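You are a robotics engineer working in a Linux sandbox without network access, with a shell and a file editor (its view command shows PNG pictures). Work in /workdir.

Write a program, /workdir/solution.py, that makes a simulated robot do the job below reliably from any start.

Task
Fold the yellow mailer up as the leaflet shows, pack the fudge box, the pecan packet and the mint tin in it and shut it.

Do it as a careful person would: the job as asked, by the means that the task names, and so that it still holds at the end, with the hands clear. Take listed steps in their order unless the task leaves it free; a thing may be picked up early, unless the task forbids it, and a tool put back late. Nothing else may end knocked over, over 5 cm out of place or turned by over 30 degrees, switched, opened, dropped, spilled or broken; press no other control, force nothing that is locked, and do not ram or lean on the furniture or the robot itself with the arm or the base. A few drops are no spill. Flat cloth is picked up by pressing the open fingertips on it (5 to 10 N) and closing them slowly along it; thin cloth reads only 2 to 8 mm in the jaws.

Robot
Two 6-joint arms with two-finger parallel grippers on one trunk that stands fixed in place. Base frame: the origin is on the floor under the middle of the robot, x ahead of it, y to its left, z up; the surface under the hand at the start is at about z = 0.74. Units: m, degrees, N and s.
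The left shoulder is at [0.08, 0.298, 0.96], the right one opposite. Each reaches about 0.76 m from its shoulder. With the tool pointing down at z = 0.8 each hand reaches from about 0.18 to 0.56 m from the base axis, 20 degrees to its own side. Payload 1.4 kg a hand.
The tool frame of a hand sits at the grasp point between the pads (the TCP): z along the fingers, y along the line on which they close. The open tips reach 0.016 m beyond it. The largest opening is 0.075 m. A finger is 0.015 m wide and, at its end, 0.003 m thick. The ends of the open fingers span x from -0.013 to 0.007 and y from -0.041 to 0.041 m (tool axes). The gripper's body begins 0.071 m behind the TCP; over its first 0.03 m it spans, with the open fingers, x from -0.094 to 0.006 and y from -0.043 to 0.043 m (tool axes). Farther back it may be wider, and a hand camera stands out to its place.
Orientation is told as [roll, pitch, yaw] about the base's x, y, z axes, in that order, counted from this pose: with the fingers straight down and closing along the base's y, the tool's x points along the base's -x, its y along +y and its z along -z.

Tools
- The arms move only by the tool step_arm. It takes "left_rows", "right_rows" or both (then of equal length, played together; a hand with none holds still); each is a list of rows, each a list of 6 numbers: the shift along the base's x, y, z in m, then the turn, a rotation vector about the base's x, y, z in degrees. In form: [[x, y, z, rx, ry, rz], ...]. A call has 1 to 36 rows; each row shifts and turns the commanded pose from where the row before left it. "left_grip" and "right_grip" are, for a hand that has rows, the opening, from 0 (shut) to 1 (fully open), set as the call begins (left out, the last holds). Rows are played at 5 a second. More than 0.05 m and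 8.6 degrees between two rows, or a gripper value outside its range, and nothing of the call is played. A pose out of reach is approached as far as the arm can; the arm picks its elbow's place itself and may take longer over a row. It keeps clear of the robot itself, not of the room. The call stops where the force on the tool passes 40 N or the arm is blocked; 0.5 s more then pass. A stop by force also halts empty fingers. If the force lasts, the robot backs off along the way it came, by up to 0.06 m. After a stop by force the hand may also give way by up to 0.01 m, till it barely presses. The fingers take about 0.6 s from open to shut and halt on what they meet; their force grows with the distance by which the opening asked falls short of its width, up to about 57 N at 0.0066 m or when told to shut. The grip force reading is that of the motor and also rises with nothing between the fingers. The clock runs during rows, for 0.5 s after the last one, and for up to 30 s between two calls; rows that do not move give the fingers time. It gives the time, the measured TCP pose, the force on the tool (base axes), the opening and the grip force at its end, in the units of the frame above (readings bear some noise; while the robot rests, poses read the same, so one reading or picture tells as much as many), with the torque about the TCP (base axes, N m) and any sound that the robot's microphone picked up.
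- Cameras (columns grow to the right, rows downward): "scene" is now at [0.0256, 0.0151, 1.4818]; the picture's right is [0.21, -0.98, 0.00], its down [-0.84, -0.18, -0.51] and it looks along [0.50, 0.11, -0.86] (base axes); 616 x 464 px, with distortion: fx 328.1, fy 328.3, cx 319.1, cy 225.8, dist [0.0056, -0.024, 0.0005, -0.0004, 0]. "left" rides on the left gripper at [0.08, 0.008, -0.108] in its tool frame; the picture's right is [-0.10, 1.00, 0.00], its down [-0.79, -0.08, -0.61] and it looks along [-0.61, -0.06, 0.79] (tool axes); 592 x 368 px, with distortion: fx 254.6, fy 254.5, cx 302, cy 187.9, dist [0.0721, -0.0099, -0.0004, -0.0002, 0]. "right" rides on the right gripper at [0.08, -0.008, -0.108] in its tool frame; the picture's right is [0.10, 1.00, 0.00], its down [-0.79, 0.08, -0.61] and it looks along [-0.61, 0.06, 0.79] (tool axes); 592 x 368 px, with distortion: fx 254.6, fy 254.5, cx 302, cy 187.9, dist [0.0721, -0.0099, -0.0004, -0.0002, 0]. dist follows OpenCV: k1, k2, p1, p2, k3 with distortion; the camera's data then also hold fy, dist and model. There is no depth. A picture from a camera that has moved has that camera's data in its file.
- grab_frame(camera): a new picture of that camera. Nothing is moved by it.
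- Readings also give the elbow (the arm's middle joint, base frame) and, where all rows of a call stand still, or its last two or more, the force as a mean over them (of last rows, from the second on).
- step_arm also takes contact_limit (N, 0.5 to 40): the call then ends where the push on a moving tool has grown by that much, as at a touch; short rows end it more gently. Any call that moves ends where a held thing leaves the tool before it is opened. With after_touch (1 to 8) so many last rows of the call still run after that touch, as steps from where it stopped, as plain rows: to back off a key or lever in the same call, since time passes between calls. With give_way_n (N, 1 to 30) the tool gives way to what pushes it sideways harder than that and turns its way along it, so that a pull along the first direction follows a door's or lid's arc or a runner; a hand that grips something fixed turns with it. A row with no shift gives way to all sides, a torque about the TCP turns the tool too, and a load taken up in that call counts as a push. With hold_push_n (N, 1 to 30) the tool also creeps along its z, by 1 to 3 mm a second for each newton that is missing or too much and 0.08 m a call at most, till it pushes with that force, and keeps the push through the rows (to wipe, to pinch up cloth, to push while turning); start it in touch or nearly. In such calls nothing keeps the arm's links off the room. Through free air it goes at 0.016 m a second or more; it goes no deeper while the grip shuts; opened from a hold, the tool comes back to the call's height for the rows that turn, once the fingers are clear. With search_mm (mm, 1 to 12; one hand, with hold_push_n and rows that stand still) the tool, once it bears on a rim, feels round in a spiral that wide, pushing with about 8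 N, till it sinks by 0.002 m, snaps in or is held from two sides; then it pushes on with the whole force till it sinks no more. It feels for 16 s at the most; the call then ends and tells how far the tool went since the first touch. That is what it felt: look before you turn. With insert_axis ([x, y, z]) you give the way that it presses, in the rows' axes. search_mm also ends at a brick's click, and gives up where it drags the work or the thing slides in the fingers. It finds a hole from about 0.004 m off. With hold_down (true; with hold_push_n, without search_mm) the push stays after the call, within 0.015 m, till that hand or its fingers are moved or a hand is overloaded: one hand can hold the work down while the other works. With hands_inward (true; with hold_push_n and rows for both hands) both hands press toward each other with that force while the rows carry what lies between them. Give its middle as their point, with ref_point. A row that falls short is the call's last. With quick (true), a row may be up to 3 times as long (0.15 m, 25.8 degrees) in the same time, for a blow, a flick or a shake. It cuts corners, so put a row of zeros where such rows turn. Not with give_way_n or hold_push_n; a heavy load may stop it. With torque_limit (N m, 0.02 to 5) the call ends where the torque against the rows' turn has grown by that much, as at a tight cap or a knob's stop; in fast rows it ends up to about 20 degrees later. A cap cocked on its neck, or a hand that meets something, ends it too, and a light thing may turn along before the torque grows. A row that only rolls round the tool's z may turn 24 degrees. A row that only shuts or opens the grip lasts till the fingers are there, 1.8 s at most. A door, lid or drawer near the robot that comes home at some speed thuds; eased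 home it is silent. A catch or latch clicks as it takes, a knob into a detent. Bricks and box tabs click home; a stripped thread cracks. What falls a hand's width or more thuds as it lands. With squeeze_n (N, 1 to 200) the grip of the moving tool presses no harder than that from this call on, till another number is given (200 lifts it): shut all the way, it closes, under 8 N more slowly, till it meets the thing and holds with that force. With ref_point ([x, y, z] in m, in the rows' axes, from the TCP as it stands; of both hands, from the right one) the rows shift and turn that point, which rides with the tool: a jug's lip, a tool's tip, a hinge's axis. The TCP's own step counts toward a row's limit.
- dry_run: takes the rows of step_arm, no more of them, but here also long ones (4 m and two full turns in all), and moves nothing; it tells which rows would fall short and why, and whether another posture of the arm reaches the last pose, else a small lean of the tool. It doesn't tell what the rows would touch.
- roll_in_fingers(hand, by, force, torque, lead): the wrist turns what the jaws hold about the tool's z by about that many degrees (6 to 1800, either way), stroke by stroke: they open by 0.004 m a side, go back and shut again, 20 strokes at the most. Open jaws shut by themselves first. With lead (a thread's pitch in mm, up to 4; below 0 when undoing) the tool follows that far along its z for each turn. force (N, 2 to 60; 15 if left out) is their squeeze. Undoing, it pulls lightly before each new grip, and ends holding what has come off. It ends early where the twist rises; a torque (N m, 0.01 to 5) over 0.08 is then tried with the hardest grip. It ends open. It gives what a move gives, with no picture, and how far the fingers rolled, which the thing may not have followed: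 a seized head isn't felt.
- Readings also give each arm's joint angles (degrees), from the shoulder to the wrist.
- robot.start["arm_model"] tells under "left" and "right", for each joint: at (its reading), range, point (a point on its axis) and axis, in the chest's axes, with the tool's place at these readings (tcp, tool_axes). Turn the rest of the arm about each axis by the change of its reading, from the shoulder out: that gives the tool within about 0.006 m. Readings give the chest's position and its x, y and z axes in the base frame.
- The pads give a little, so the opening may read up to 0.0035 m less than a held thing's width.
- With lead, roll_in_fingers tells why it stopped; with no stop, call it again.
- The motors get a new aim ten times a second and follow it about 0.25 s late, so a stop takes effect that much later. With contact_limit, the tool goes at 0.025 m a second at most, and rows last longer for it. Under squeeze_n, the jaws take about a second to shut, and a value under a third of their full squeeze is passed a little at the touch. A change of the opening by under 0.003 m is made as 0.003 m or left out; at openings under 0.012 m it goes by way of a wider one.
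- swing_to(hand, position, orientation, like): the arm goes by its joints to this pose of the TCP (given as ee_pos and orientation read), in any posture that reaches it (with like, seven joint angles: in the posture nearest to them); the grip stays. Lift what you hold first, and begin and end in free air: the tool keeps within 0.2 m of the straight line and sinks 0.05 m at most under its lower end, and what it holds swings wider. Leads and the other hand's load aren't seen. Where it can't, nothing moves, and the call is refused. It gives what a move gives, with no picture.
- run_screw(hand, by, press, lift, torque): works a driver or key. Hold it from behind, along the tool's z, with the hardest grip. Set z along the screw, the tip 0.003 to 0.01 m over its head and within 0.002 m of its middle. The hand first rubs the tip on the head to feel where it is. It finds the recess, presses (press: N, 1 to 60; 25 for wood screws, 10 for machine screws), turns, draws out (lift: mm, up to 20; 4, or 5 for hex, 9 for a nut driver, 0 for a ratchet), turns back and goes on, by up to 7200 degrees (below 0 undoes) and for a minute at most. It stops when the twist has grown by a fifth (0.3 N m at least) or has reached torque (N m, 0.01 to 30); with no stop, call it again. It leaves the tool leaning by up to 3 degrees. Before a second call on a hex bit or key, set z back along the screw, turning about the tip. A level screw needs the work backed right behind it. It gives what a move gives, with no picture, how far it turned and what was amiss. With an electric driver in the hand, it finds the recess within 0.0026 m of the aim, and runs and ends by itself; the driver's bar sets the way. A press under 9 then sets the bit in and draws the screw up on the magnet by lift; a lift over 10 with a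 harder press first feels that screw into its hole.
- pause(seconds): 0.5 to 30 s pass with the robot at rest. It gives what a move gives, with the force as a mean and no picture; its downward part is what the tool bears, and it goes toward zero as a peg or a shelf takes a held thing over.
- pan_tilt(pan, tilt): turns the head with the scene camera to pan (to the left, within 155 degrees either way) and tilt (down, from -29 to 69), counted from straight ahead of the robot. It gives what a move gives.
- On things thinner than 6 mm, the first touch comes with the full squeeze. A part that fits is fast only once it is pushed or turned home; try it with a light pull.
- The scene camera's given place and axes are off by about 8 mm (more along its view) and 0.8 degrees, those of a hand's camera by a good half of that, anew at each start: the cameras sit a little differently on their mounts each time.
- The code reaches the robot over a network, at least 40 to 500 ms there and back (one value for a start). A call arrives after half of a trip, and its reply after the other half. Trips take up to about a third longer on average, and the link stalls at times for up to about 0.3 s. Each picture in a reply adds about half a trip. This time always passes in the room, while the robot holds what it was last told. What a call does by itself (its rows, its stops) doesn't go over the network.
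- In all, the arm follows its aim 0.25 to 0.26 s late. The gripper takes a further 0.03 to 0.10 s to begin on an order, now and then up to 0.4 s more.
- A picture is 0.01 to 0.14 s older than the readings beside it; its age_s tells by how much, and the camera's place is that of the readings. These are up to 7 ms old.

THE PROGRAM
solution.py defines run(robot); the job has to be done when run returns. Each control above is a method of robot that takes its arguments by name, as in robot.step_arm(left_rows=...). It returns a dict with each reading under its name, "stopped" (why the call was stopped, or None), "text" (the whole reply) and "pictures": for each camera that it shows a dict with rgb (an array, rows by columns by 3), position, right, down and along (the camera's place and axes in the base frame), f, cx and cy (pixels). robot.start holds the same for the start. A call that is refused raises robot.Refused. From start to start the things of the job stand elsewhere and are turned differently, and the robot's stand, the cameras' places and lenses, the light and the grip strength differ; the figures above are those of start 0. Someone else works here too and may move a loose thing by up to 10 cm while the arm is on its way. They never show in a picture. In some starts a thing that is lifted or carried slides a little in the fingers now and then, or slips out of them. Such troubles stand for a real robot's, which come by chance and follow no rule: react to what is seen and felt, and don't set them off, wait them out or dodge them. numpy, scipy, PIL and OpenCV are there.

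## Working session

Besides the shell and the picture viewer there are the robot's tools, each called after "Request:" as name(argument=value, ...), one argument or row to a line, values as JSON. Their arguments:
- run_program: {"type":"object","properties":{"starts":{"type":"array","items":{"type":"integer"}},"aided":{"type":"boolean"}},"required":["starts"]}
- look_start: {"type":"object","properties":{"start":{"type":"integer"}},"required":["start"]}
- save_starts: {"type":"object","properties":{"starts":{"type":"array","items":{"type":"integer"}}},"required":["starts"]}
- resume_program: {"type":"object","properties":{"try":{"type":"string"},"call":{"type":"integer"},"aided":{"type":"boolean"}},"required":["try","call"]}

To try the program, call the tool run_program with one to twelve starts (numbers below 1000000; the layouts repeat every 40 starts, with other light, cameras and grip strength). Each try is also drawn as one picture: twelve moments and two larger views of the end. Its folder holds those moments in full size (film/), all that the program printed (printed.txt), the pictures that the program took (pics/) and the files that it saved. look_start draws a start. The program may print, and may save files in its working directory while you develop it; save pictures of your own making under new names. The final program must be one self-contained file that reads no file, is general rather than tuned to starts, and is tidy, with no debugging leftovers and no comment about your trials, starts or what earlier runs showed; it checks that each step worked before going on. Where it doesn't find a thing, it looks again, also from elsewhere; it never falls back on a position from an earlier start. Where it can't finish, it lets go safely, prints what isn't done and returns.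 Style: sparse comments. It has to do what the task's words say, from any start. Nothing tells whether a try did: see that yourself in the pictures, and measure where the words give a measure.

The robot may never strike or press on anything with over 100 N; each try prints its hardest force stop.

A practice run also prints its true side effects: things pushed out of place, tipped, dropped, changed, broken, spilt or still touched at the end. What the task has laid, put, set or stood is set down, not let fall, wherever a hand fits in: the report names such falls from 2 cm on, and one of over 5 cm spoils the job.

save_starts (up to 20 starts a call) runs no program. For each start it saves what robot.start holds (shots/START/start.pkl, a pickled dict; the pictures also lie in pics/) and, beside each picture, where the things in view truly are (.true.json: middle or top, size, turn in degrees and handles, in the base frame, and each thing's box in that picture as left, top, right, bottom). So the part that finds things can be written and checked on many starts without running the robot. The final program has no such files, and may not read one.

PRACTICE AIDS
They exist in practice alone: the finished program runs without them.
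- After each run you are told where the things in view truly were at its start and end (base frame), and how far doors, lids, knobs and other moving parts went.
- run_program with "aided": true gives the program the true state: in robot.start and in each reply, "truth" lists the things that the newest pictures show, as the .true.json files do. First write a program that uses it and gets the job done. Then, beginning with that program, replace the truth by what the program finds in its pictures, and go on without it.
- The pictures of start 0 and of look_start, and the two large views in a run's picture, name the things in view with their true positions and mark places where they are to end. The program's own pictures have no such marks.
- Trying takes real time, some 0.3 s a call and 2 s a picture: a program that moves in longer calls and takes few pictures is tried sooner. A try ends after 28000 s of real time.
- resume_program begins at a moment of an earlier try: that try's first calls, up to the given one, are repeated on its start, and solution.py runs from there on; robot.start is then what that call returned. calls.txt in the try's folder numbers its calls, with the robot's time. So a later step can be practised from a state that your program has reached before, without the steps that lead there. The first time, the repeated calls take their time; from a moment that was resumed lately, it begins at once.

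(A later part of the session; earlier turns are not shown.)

```bash
cd /workdir; ls; wc -l core.py see.py sight.py steps.py dbg.py solution.py; cat solution.py
```

```text
__pycache__
core.py
dbg.py
dev.py
dev2.py
fake.py
geo.py
kin.py
model.py
mont.py
old
pics
runs
see.py
shots
sight.py
solution.py
start0
steps.py
tmp
vis0.py
  260 core.py
  197 see.py
  118 sight.py
  388 steps.py
   56 dbg.py
   73 solution.py
 1092 total
import sys; sys.path.insert(0,'/workdir')
from dbg import *
from steps import *
def wing_grip(hand,bent,lid,lean=54):
    s=SIGN[hand]; R,t=fold({'back':89,'lid':lid,hand+' wing':bent})[hand+' wing']
    return MM*(t+R@[120*s,186,0]),hand_axes(R@(s*X*cos(lean)+Y*sin(lean)),-R@Y)
def lid_spot(panel,x,v,lid,flap=0):
    R,t=fold({'back':89,'lid':lid,'flap':flap})[panel]
    return MM*(t+R@[x,PANELS[panel][1][1]+v,-2.5]),R[:,2]
class B(Dbg,Job):
    def both(s,ways,hold=0,**o):
        s.play({h:s.trace(h,w,.03) for h,w in ways.items()},hold,**o)
    def wings(s):
        G={h:s.placed(wing_grip(h,0,0)) for h in HANDS}
        s.play({h:s.swing(h,*G[h],-.06*G[h][1][:,2]) for h in HANDS},left_grip=.5,right_grip=.5)
        s.play({h:s.trace(h,[G[h]],.012) for h in HANDS},1); s.say('at',*HANDS)
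        s.both({h:[(None,)] for h in HANDS},4,left_grip=0,right_grip=0,squeeze_n=200); s.say('pinched',*HANDS)
        def pose(h,bent,lid):
            tip,R=wing_grip(h,bent,lid); inward=fold({'back':89,'lid':lid,h+' wing':bent})[h+' wing'][0][:,2]
            if h==LEFT and bent>55:
                splay=(bent-55)*.68
                R=turn(unit(np.cross(inward,-R[:,2])),splay)@R
                tip=tip+.0085*unit(R[:,1]*(R[:,1]@inward))
            return (*s.placed((tip,R)),s.R@inward*bent*.03-1.5*Z)
        for k,stages in enumerate(([(0,0,0),(54,54,0)],[(56,56,0),(97,93,0)],[(97,93,0),(97,93,42)])):
            S=list(between(stages,(5,5,3)))
            s.both({h:[pose(h,a[i],a[2]) for a in S] for i,h in enumerate(HANDS)},1,**({'left_grip':.02/.075} if k==1 else {}))
            s.say('folded',*HANDS)
        s.move(RIGHT,(None,None,-1.5*Z),hold=0)
        s.leave(LEFT,.03); s.say('left out',*HANDS)
        def on(lid,f):
            p,n=lid_spot('lid',-20,75,lid); return (*s.placed((p,hand_axes(slope(55,180),-X))),s.R@(f*n))
        p,R,_=on(40,0); n=s.R@lid_spot('lid',0,0,40)[1]
        s.move(LEFT,(s.point(LEFT,170,30,170),R),(p-.025*n,),grip=0)
        s.move(LEFT,on(40,0),on(43,1),step=.008,hold=1); s.say('on',*HANDS)
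        s.leave(RIGHT,.018); s.say('right out',*HANDS)
        s.move(LEFT,*[on(l,l/25) for l in range(48,89,5)],on(88,5),hold=2); s.say('down',LEFT)
        s.move(LEFT,*[on(l,0) for l in range(83,30,-7)],(s.point(LEFT,150,40,180),)); s.say('up',LEFT)
        s.away(); s.locate(); s.say('wings')
    def leave(s,h,width):
        s.move(h,(None,None,0*Z),grip=width/.075,hold=3); s.say('open',h)
        tip,R=s.arm[h].place(); tip=tip-.035*R[:,2]
        s.move(h,(tip,),(tip+s.vector(h,.06,.005,.01),),(s.point(h,200,-50,150),s.axes(h,45,-50)),step=.02)
    def probe(s,poses):
        rows={}
        for h,pose in poses.items():
            arm=s.arm[h]; p,R=arm.aim(arm.posture(*pose[:2]),np.zeros(6),np.zeros(6)); p0,R0=arm.command
            rows[h+'_rows']=[[*(p-p0),*np.degrees(Rotation.from_matrix(R@R0.T).as_rotvec())]]
        s.n+=1
        return s.robot.dry_run(**rows)['text'][:130] if not s.fake else ''
    def tuck(s):
        s.t=s.t+s.R@[0,.004,0]
        R=s.R@hand_axes(slope(57,-75),np.array([.25,-1,0]))
        at=lambda y,z,f=0:(s.point(RIGHT,5,y,z),R,s.vector(RIGHT,0,f,0))
        s.move(RIGHT,at(-90,150),at(-125,130),at(-125,88),step=.02); s.say('before',RIGHT)
        for w in (at(-102,84,1.5),at(-90,68,3),at(-76,54,4),at(-60,46,5)):
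            s.move(RIGHT,w,step=.006,hold=1); s.say('edge',RIGHT)
        s.move(RIGHT,at(-85,60),at(-115,85),step=.012); s.say('back',RIGHT)
        def pusher(lid,flap,f=1):
            p,n=lid_spot('flap',5,42,lid,flap); p=p-.003*n
            return (*s.placed((p,hand_axes(slope(36,-60),np.array([.3,-1,0])))),s.R@(f*(n*np.interp(flap,[53,108],[.5,4.6])+Z*np.interp(flap,[70,90,110],[0,.8,.3]))))
        s.move(RIGHT,(s.point(RIGHT,5,-115,125),pusher(58,50)[1]),pusher(58,40,0),step=.015); s.say('at',RIGHT)
        for st in (((58,45),(57,85)),((57,85),(52,108)),((52,108),(65,108))):
            s.move(RIGHT,*[pusher(l,f) for l,f in between(st,(3,6))],hold=1); s.say('push',RIGHT)
        p,R,_=pusher(65,100); s.move(RIGHT,(p,None,0*Z),(p+s.vector(RIGHT,0,-.02,.01),)); s.say('out',RIGHT)
        p=s.point(RIGHT,5,-38,68)
        s.move(RIGHT,(s.point(RIGHT,5,-70,135),),(p+.065*Z,s.axes(RIGHT,55,-45)),step=.02); s.say('over',RIGHT)
        s.move(RIGHT,(p+.003*Z,),(None,None,-8*Z),step=.008,hold=2); s.say('shut',RIGHT)
        s.lift(RIGHT,.01*Z,.06*Z); s.say('lifted',RIGHT); s.lift(LEFT,s.vector(LEFT,.03,.01,.1))
        s.away(); s.locate(); s.call('pause',seconds=5); s.say('end')
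def run(robot):
    b=B(robot); b.dinit(('074',354))
    b.tuck()
```

```bash
cd /workdir; cat core.py; cat dbg.py
```

```text
import re

import cv2
import numpy as np
from scipy.spatial.transform import Rotation

LEFT, RIGHT = 'left', 'right'
HANDS = (LEFT, RIGHT)
OTHER = {LEFT: RIGHT, RIGHT: LEFT}
SIGN = {LEFT: -1, RIGHT: 1}
X, Y, Z = np.eye(3)
DOWN = np.diag([-1., 1., -1.])
TIP = np.array([-.002, 0, .016])
JOINTS = [0, 1, 3, 4, 5, 6]
FRICTION = np.radians([.28, 1.05, .82, .7, .7, .75])
STIFFNESS = np.array([80, 80, 80, 10, 10, 10.])


class Trouble(Exception):
    pass


class OutOfReach(Trouble):
    pass


def cos(deg):
    return np.cos(np.radians(deg))


def sin(deg):
    return np.sin(np.radians(deg))


def wrap(deg, period=360):
    return (deg + period / 2) % period - period / 2


def unit(v):
    return np.asarray(v, float) / np.linalg.norm(v)


def rotation(v):
    return cv2.Rodrigues(np.asarray(v, float))[0]


def turn(axis, deg):
    return rotation(np.radians(deg) * np.asarray(axis, float))


def rotvec(R):
    v = np.array([R[2, 1] - R[1, 2], R[0, 2] - R[2, 0], R[1, 0] - R[0, 1]]) / 2
    s = np.linalg.norm(v)
    return v if s < 1e-9 else v * np.arctan2(s, (np.trace(R) - 1) / 2) / s


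class Chain:
    """An arm's kinematics; error holds its joints' offsets and the shift and turn of its shoulder."""

    def __init__(self, start, name, error=np.zeros(12)):
        model = start['arm_model'][name]
        chest = np.array(start['chest axes']).T
        C, shoulder = rotation(error[9:]) @ chest, np.array(model['point'][0])
        origin = start['chest position'] + chest @ shoulder + error[6:9]
        self.q0 = np.radians(np.array(model['at'])[JOINTS]) - error[:6]
        self.low, self.high = np.radians(np.array(model['range'])[JOINTS]).T
        self.points = (np.array(model['point'])[JOINTS] - shoulder) @ C.T + origin
        self.axes = [unit(C @ a) for a in np.array(model['axis'])[JOINTS]]
        self.R0 = Rotation.from_matrix(C @ np.array(model['tool_axes']).T).as_matrix()
        self.tip0 = C @ (model['tcp'] - shoulder) + origin + self.R0 @ TIP

    def forward(self, q):
        R, t, axes, points = np.eye(3), np.zeros(3), [], []
        for axis, point, angle in zip(self.axes, self.points, q - self.q0):
            axes.append(R @ axis)
            points.append(R @ point + t)
            R = R @ rotation(axis * angle)
            t = points[-1] - R @ point
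        tip = R @ self.tip0 + t
        return tip, R @ self.R0, np.array(axes), np.cross(axes, tip - points)

    def solve(self, tip, R, q, slack=0., weight=.2):
        low, high = self.low - slack, self.high + slack
        for _ in range(40):
            p, Rq, axes, levers = self.forward(q)
            error = np.r_[tip - p, weight * rotvec(R @ Rq.T)]
            J = np.hstack([levers, weight * axes])
            for _ in range(3):
                dq = np.linalg.solve(J @ J.T + 1e-5 * np.eye(6), J @ error)
                stuck = (q <= low) & (dq < 0) | (q >= high) & (dq > 0)
                if not stuck.any():
                    break
                J[stuck] = 0
            if error @ error < 1e-10 or np.abs(dq).max() < 1e-5:
                break
            q = np.clip(q + dq * min(1, .4 / np.abs(dq).max()), low, high)
        return q, np.linalg.norm(error)

    def nearly(self, tip, R, q):
        """A posture that reaches the point, with the hand turned a little otherwise where it has to be."""
        exact, error = self.solve(tip, R, q)
        if error > 5e-4:
            exact, error = self.solve(tip, R, q, -.02, .02)
        if error > .005:
            raise OutOfReach(f'a hand cannot reach {np.round(tip, 3)}')
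        return exact


class Arm:
    """One arm as its motors read and as it really stands, and the aim that it was last given."""

    def __init__(self, start, name):
        self.name = name
        self.read = self.real = Chain(start, name)
        self.bias = np.zeros(3)
        self.rest(start)

    def rest(self, reply):
        self.command, self.q, self.drag, self.force = self.pose(reply), self.joints(reply), np.zeros(6), np.zeros(6)

    def pose(self, reply):
        R = Rotation.from_euler('xyz', reply[self.name + '_orientation'], degrees=True).as_matrix() @ DOWN
        return np.array(reply[self.name + '_ee_pos']), R

    def joints(self, reply):
        p, R = self.pose(reply)
        return self.read.solve(p + R @ TIP, R, np.radians(np.array(reply[self.name + '_joint angles'])[JOINTS]), .1)[0]

    def place(self, q=None):
        return self.real.forward(self.q if q is None else q)[:2]

    def posture(self, tip, R):
        for seed in (self.q, np.radians([0, 40, 80, 40, 90, 0]), np.radians([0, 40, 60, 40, 90 + 40 * SIGN[self.name], 0])):
            q, error = self.real.solve(tip, R, seed)
            if error < 5e-4:
                return q
        raise OutOfReach(f'the {self.name} hand cannot reach {np.round(tip, 3)}')

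    def room(self, q):
        """How far a posture is from the joints' ends in degrees, and from the robot's body in like measure."""
        tip, R = self.place(q)
        wrist, camera = tip - .2 * R[:, 2], tip + R @ [.083, 0, -.128]
        gaps = tip[0] - .21, wrist[0] - .185, camera[0] - .14, np.linalg.norm((wrist - self.real.points[0])[:2]) - .175
        return min(np.degrees(np.r_[q - self.real.low, self.real.high - q, q[2] - .4, 1.1 + SIGN[self.name] * q[0]]).min(), 400 * min(gaps))

    def margin(self, poses):
        try:
            q, least = self.posture(*poses[0][:2]), 90
        except OutOfReach:
            return -1
        for pose in poses:
            q, error = self.real.solve(*pose[:2], q)
            least = min(least, self.room(q) if error < 5e-4 else -1)
        return least

    def aim(self, q, drag, force):
        """The TCP command that holds posture q against the joints' friction and pushes with this force."""
        axes, levers = self.real.forward(q)[2:]
        J = np.hstack([levers, axes])
        q = q + FRICTION * drag + J @ force / STIFFNESS + levers @ np.linalg.solve(levers.T @ levers + 1e-4 * np.eye(3), self.bias)
        tip, R = self.read.forward(np.clip(q, self.read.low + .002, self.read.high - .002))[:2]
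        return tip - R @ TIP, R


class Body:
    """Moves the fingertips along waypoints (tip, axes, force); None keeps what was."""

    def __init__(self, robot):
        self.robot = robot
        self.reply = robot.start
        self.loaded = False
        self.arm = {h: Arm(robot.start, h) for h in HANDS}

    def call(self, name, **args):
        reply = getattr(self.robot, name)(**args)
        self.reply = {**self.reply, **reply}
        return self.reply

    def felt(self, hand):
        arm = self.arm[hand]
        return arm.place(arm.joints(self.reply))

    def tip(self, hand):
        return self.felt(hand)[0]

    def settle(self, *hands):
        """In free air: adds to the aim what the fingertips are short of it."""
        for h in hands:
            arm = self.arm[h]
            arm.bias = np.clip(arm.bias + arm.place()[0] - self.tip(h), -.012, .012)

    def trace(self, hand, waypoints, step):
        arm = self.arm[hand]
        q, (tip, R), force, track = arm.q, arm.place(), arm.force, []
        for waypoint in waypoints:
            goal = [old if new is None else np.array(new, float) for new, old in zip(list(waypoint) + [None] * 2, (tip, R, force))]
            swing, goal[2] = rotvec(goal[1] @ R.T), np.r_[goal[2], 0, 0, 0][:6]
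            n = int(max(np.linalg.norm(goal[0] - tip) / step, np.linalg.norm(swing) / .1, np.linalg.norm(goal[2] - force) / 3) - .01) + 1
            for u in np.arange(1, n + 1) / n:
                q = arm.real.nearly(tip + u * (goal[0] - tip), rotation(u * swing) @ R, q)
                track.append((q, force + u * (goal[2] - force)))
            tip, R, force = goal
        return track

    def move(self, hand, *waypoints, step=.03, hold=0, **options):
        return self.play({hand: self.trace(hand, waypoints, step)}, hold, **{(f'{hand}_grip' if k == 'grip' else k): v for k, v in options.items()})

    def swing(self, hand, tip, R, shift=0):
        """The way to a pose, or to a place so far from it, by the joints, as a track."""
        arm = self.arm[hand]
        goal = arm.real.nearly(tip + shift, R, arm.posture(tip, R))
        start, R0 = arm.place()
        n = int(max(np.abs(goal - arm.q).max() / .13, np.linalg.norm(tip + shift - start) / .04, np.linalg.norm(rotvec(R @ R0.T)) / .12)) + 1
        return [(arm.q + (goal - arm.q) * k / n, np.zeros(6)) for k in range(1, n + 1)]

    def glide(self, hand, tip, R):
        """Like a swing, but the fingertips keep to the straight line."""
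        arm, track = self.arm[hand], self.swing(hand, tip, R)
        line = np.linspace(arm.place()[0], tip, len(track) + 1)[1:]
        return [(arm.real.nearly(point, arm.place(q)[1], q), force) for point, (q, force) in zip(line, track)]

    def play(self, tracks, hold=0, **options):
        length = max(map(len, tracks.values())) + hold
        states = {h: [(self.arm[h].q, self.arm[h].drag, self.arm[h].force, self.arm[h].command)] for h in tracks}
        for i in range(length):
            new = {}
            for h, track in tracks.items():
                q, force = track[min(i, len(track) - 1)]
                last = states[h][-1]
                drag = np.clip(last[1] + (q - last[0]) / np.radians(.15), -1, 1)
                p, R = self.arm[h].aim(q, drag, force)
                new[h] = q, drag, force, p - last[3][0], rotvec(R @ last[3][1].T)
            parts = int(max(max(np.linalg.norm(s[3]) / .049, np.linalg.norm(s[4]) / .146) for s in new.values())) + 1
            for h, (q, drag, force, shift, swing) in new.items():
                for _ in range(parts):
                    p, R = states[h][-1][3]
                    states[h].append((q, drag, force, (p + shift / parts, rotation(swing / parts) @ R)))
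        count = len(next(iter(states.values()))) - 1
        for first in range(0, count, 36):
            last = min(first + 36, count)
            for h, track in states.items():
                poses = [s[3] for s in track[first:last + 1]]
                options[h + '_rows'] = [np.r_[b[0] - a[0], np.degrees(rotvec(b[1] @ a[1].T))].tolist() for a, b in zip(poses, poses[1:])]
                arm = self.arm[h]
                arm.q, arm.drag, arm.force, arm.command = track[last]
            self.call('step_arm', **options)
            short, slipped = 'out of reach' in self.reply['text'], re.search(r'row (\d+).*left the tool', self.reply['text'])
            if slipped and not self.loaded:
                done = min(first + int(slipped[1]), count)
                for h, track in states.items():
                    arm = self.arm[h]
                    arm.q, arm.drag, arm.force, arm.command = *track[done][:3], arm.pose(self.reply)
                return self.play({h: [(s[0], s[2]) for s in track[done:]] for h, track in states.items()}, **options)
            if short or self.reply['stopped']:
                for h in tracks:
                    self.arm[h].rest(self.reply)
                if short or 'contact_limit' not in options:
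                    raise Trouble(self.reply['stopped'] or 'a move fell short')
                break
        return self.reply
import sys,pickle,glob,os
from core import *
from dev import tsum
np.set_printoptions(precision=4,suppress=True,linewidth=200)
def readlog(d):
    f=open(sorted(glob.glob(f'/workdir/runs/{d}*/log.pkl'))[0],'rb'); o=[]
    while True:
        try: o.append(pickle.load(f))
        except EOFError: return o
class Dbg:
    def dinit(s,resume=None):
        s.n=0; s.log=open('log.pkl','wb'); s.fake=type(s.robot).__name__=='Fake'
        if resume:
            L=readlog(resume[0]); last=[e for e in L if e['n']<=resume[1]][-1]
            pickle.dump(last,s.log)
            s.__dict__.update(last['d']); s.n=resume[1]
            for a in s.arm.values(): a.force=np.r_[a.force,0,0,0][:6]; a.bias=getattr(a,'bias',np.zeros(3))
            if s.fake:
                for h in HANDS: s.robot.c[h]=list(s.arm[h].command); s.robot.q[h]=s.arm[h].q
    def dump(s,name='state',a=None):
        d={k:v for k,v in s.__dict__.items() if k not in('robot','log','n','fake')}; d['reply']={k:v for k,v in s.reply.items() if k!='pictures'}
        pickle.dump(dict(n=s.n,name=name,args=a,d=d),s.log); s.log.flush()
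    def call(s,name,**a):
        T={t['name']:t for t in s.reply.get('truth',[])}
        if name!='grab_frame' and s.n: s.dump() if False else None
        r=super().call(name,**a); s.n+=1
        s.dump(name,a)
        if name=='grab_frame' and not s.fake:
            p=r['pictures'][a['camera']]; pickle.dump(p,open(f"p{s.n:03d}_{a['camera']}.pkl",'wb'))
        ex=' '.join(l for l in r['text'].split('\n') if not l.startswith(('time','left_','right_','chest','head','left joints','right joints')))
        if ex.strip() and name!='grab_frame': print(f'  <{s.n}>',ex[:200])
        return r
    def say(s,tag,*hs):
        o=f'[{s.n}] {tag} '
        for h in hs:
            t=s.tip(h); e=s.arm[h].place()[0]-t; F=np.array(s.reply[h+'_force'])
            if hasattr(s,'R'): t,e,F=s.R.T@(t-s.t),s.R.T@e,s.R.T@F
            o+=f'{h[0]}{np.round(t*1e3).astype(int)} e{np.round(e*1e3).astype(int)} F{np.round(F).astype(int)} w{s.reply[h+"_grip_width"]*1e3:.1f}/{s.reply[h+"_gripper_force"]:.0f} '.replace('  ',' ').replace('  ',' ').replace('[ ','[')
        print(o,'|',tsum(s.reply)); s.dump()
    def truthpose(s):
        for t in s.reply.get('truth',[]):
            if t['name']=='yellow mailer': return np.array([*t['centre'][:2],.74]),turn(Z,t['yaw'])
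    def setgauge(s):
        if s.truthpose(): t,R=s.truthpose(); G=s.R@R.T; s.gauge=(s.t-G@t,G)
    def truthframe(s):
        if s.truthpose() and not s.fake: t,R=s.truthpose(); s.t,s.R=s.gauge[0]+s.gauge[1]@t,s.gauge[1]@R
    def note(s,*a): print(*[np.round(np.array(x,float),2) if isinstance(x,(tuple,np.ndarray)) else x for x in a])
    def locate(s):
        s.call('grab_frame',camera='scene'); s.truthframe(); s.truthangles()
    def truthangles(s):
        if not hasattr(s,'angles'): s.angles={n:0. for n in NAMES.values()}
        if not s.fake:
            for t in s.reply.get('truth',[]):
                if t['name'][14:] in NAMES: s.angles[NAMES[t['name'][14:]]]=t['now']
NAMES={'front wall':'front','back wall':'back','lid':'lid','tuck flap':'flap'}
for h in HANDS: NAMES.update({f'{h} front ear':f'{h} front ear',f'{h} back ear':f'{h} back ear',f'{h} outer wall':f'{h} wall',f'{h} wall top':f'{h} rim',f'{h} inner wall':f'{h} liner',f'{h} lid wing':f'{h} wing'})
```

Request:
resume_program(
  try="074_start0",
  call=354,
  aided=true,
)

```text
start 0: the program crashed; ended at 731 s after 1 calls; force stops 0; side effects: care box back is still touched; picture: runs/075_start0/film.png
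truly, at the start (base frame, m): yellow mailer middle [0.4, 0.108, 0.741], turned -89.0 degrees; fudge box middle [0.301, 0.407, 0.749], turned -158.0 degrees; yellow mailer inside top [0.404, 0.108, 0.743], turned -89.0 degrees; pecan packet middle [0.553, 0.327, 0.748], turned -106.0 degrees; mint tin middle [0.438, -0.321, 0.748], turned 178.0 degrees; yellow mailer right front ear middle [0.317, -0.007, 0.741], turned to -0.0 degrees (shut 90.0, open 0.0); yellow mailer left front ear middle [0.313, 0.22, 0.741], turned to -0.0 degrees (shut 90.0, open 0.0); yellow mailer right outer wall middle [0.402, -0.018, 0.741], turned to -0.0 degrees (shut 90.0, open 0.0); yellow mailer front wall middle [0.314, 0.106, 0.741], turned to 0.0 degrees (shut 90.0, open 0.0); yellow mailer right wall top middle [0.403, -0.054, 0.741], turned to 0.0 degrees (shut 90.0, open 0.0); yellow mailer left wall top middle [0.398, 0.27, 0.741], turned to 0.0 degrees (shut 90.0, open 0.0); yellow mailer right inner wall middle [0.403, -0.089, 0.741], turned to 0.0 degrees (shut 90.0, open 0.0); yellow mailer left inner wall middle [0.397, 0.305, 0.741], turned to 0.0 degrees (shut 90.0, open 0.0); yellow mailer left outer wall middle [0.398, 0.234, 0.741], turned to -0.0 degrees (shut 90.0, open 0.0); yellow mailer left back ear middle [0.483, 0.223, 0.741], turned to 0.0 degrees (shut 90.0, open 0.0); yellow mailer right back ear middle [0.487, -0.004, 0.741], turned to 0.0 degrees (shut 90.0, open 0.0)
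truly, at the end (base frame, m): yellow mailer middle [0.423, -0.008, 0.741], turned -89.0 degrees; pecan packet middle [0.428, -0.016, 0.769], turned -177.0 degrees; mint tin middle [0.425, -0.013, 0.786], turned -174.0 degrees; yellow mailer tuck flap middle [0.35, -0.01, 0.848], turned to 22.6 degrees (shut 90.0, open 0.0); yellow mailer lid middle [0.427, -0.008, 0.827], turned to 65.8 degrees (shut 90.0, open 0.0); yellow mailer right inner wall middle [0.425, -0.095, 0.775], turned to 92.1 degrees (shut 90.0, open 0.0); yellow mailer right outer wall middle [0.426, -0.102, 0.774], turned to 89.6 degrees (shut 90.0, open 0.0); yellow mailer right lid wing middle [0.42, -0.091, 0.805], turned to 88.6 degrees (shut 90.0, open 0.0); yellow mailer right wall top middle [0.425, -0.098, 0.807], turned to 87.3 degrees (shut 90.0, open 0.0); yellow mailer left outer wall middle [0.421, 0.085, 0.774], turned to 89.6 degrees (shut 90.0, open 0.0); yellow mailer left lid wing middle [0.416, 0.074, 0.805], turned to 88.6 degrees (shut 90.0, open 0.0); yellow mailer front wall middle [0.37, -0.01, 0.774], turned to 90.7 degrees (shut 90.0, open 0.0); yellow mailer left wall top middle [0.421, 0.082, 0.807], turned to 86.6 degrees (shut 90.0, open 0.0); leaflet middle [0.806, 0.205, 0.873], turned -84.0 degrees
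truly, parts that move: yellow mailer right front ear turns from 90 (shut) to 0 (open) degrees: -0 at the start, -0 to -0 on the way, -0 at the end; yellow mailer left front ear turns from 90 (shut) to 0 (open) degrees: -0 at the start, -0 to -0 on the way, -0 at the end; yellow mailer right outer wall turns from 90 (shut) to 0 (open) degrees: -0 at the start, -0 to 89.6 on the way, 89.6 at the end; yellow mailer front wall turns from 90 (shut) to 0 (open) degrees: 0 at the start, 0 to 91.2 on the way, 90.7 at the end; yellow mailer right wall top turns from 90 (shut) to 0 (open) degrees: 0 at the start, 0 to 87.3 on the way, 87.3 at the end; yellow mailer left wall top turns from 90 (shut) to 0 (open) degrees: 0 at the start, 0 to 86.6 on the way, 86.6 at the end; yellow mailer right inner wall turns from 90 (shut) to 0 (open) degrees: 0 at the start, 0 to 92.1 on the way, 92.1 at the end; yellow mailer left inner wall turns from 90 (shut) to 0 (open) degrees: 0 at the start, 0 to 92.8 on the way, 92.8 at the end
  <355> right hand out of reach, approached as far as the arm can: row 8 (row 8: the arm would meet the other arm; short by 0.012 m and 0.0 degrees)
Traceback (most recent call last):
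  File "solution.py", line 73, in run
    b.tuck()
    ~~~~~~^^
  File "solution.py", line 55, in tuck
    s.move(RIGHT,at(-90,150),at(-125,130),at(-125,88),step=.02); s.say('before',RIGHT)
    ~~~~~~^^^^^^^^^^^^^^^^^^^^^^^^^^^^^^^^^^^^^^^^^^^^^^^^^^^^^
  File "/workdir/core.py", line 206, in move
    return self.play({hand: self.trace(hand, waypoints, step)}, hold, **{(f'{hand}_grip' if k == 'grip' else k): v for k, v in options.items()})
           ~~~~~~~~~^^^^^^^^^^^^^^^^^^^^^^^^^^^^^^^^^^^^^^^^^^^^^^^^^^^^^^^^^^^^^^^^^^^^^^^^^^^^^^^^^^^^^^^^^^^^^^^^^^^^^^^^^^^^^^^^^^^^^^^^^^^^
  File "/workdir/core.py", line 258, in play
    raise Trouble(self.reply['stopped'] or 'a move fell short')
core.Trouble: a move fell short
```

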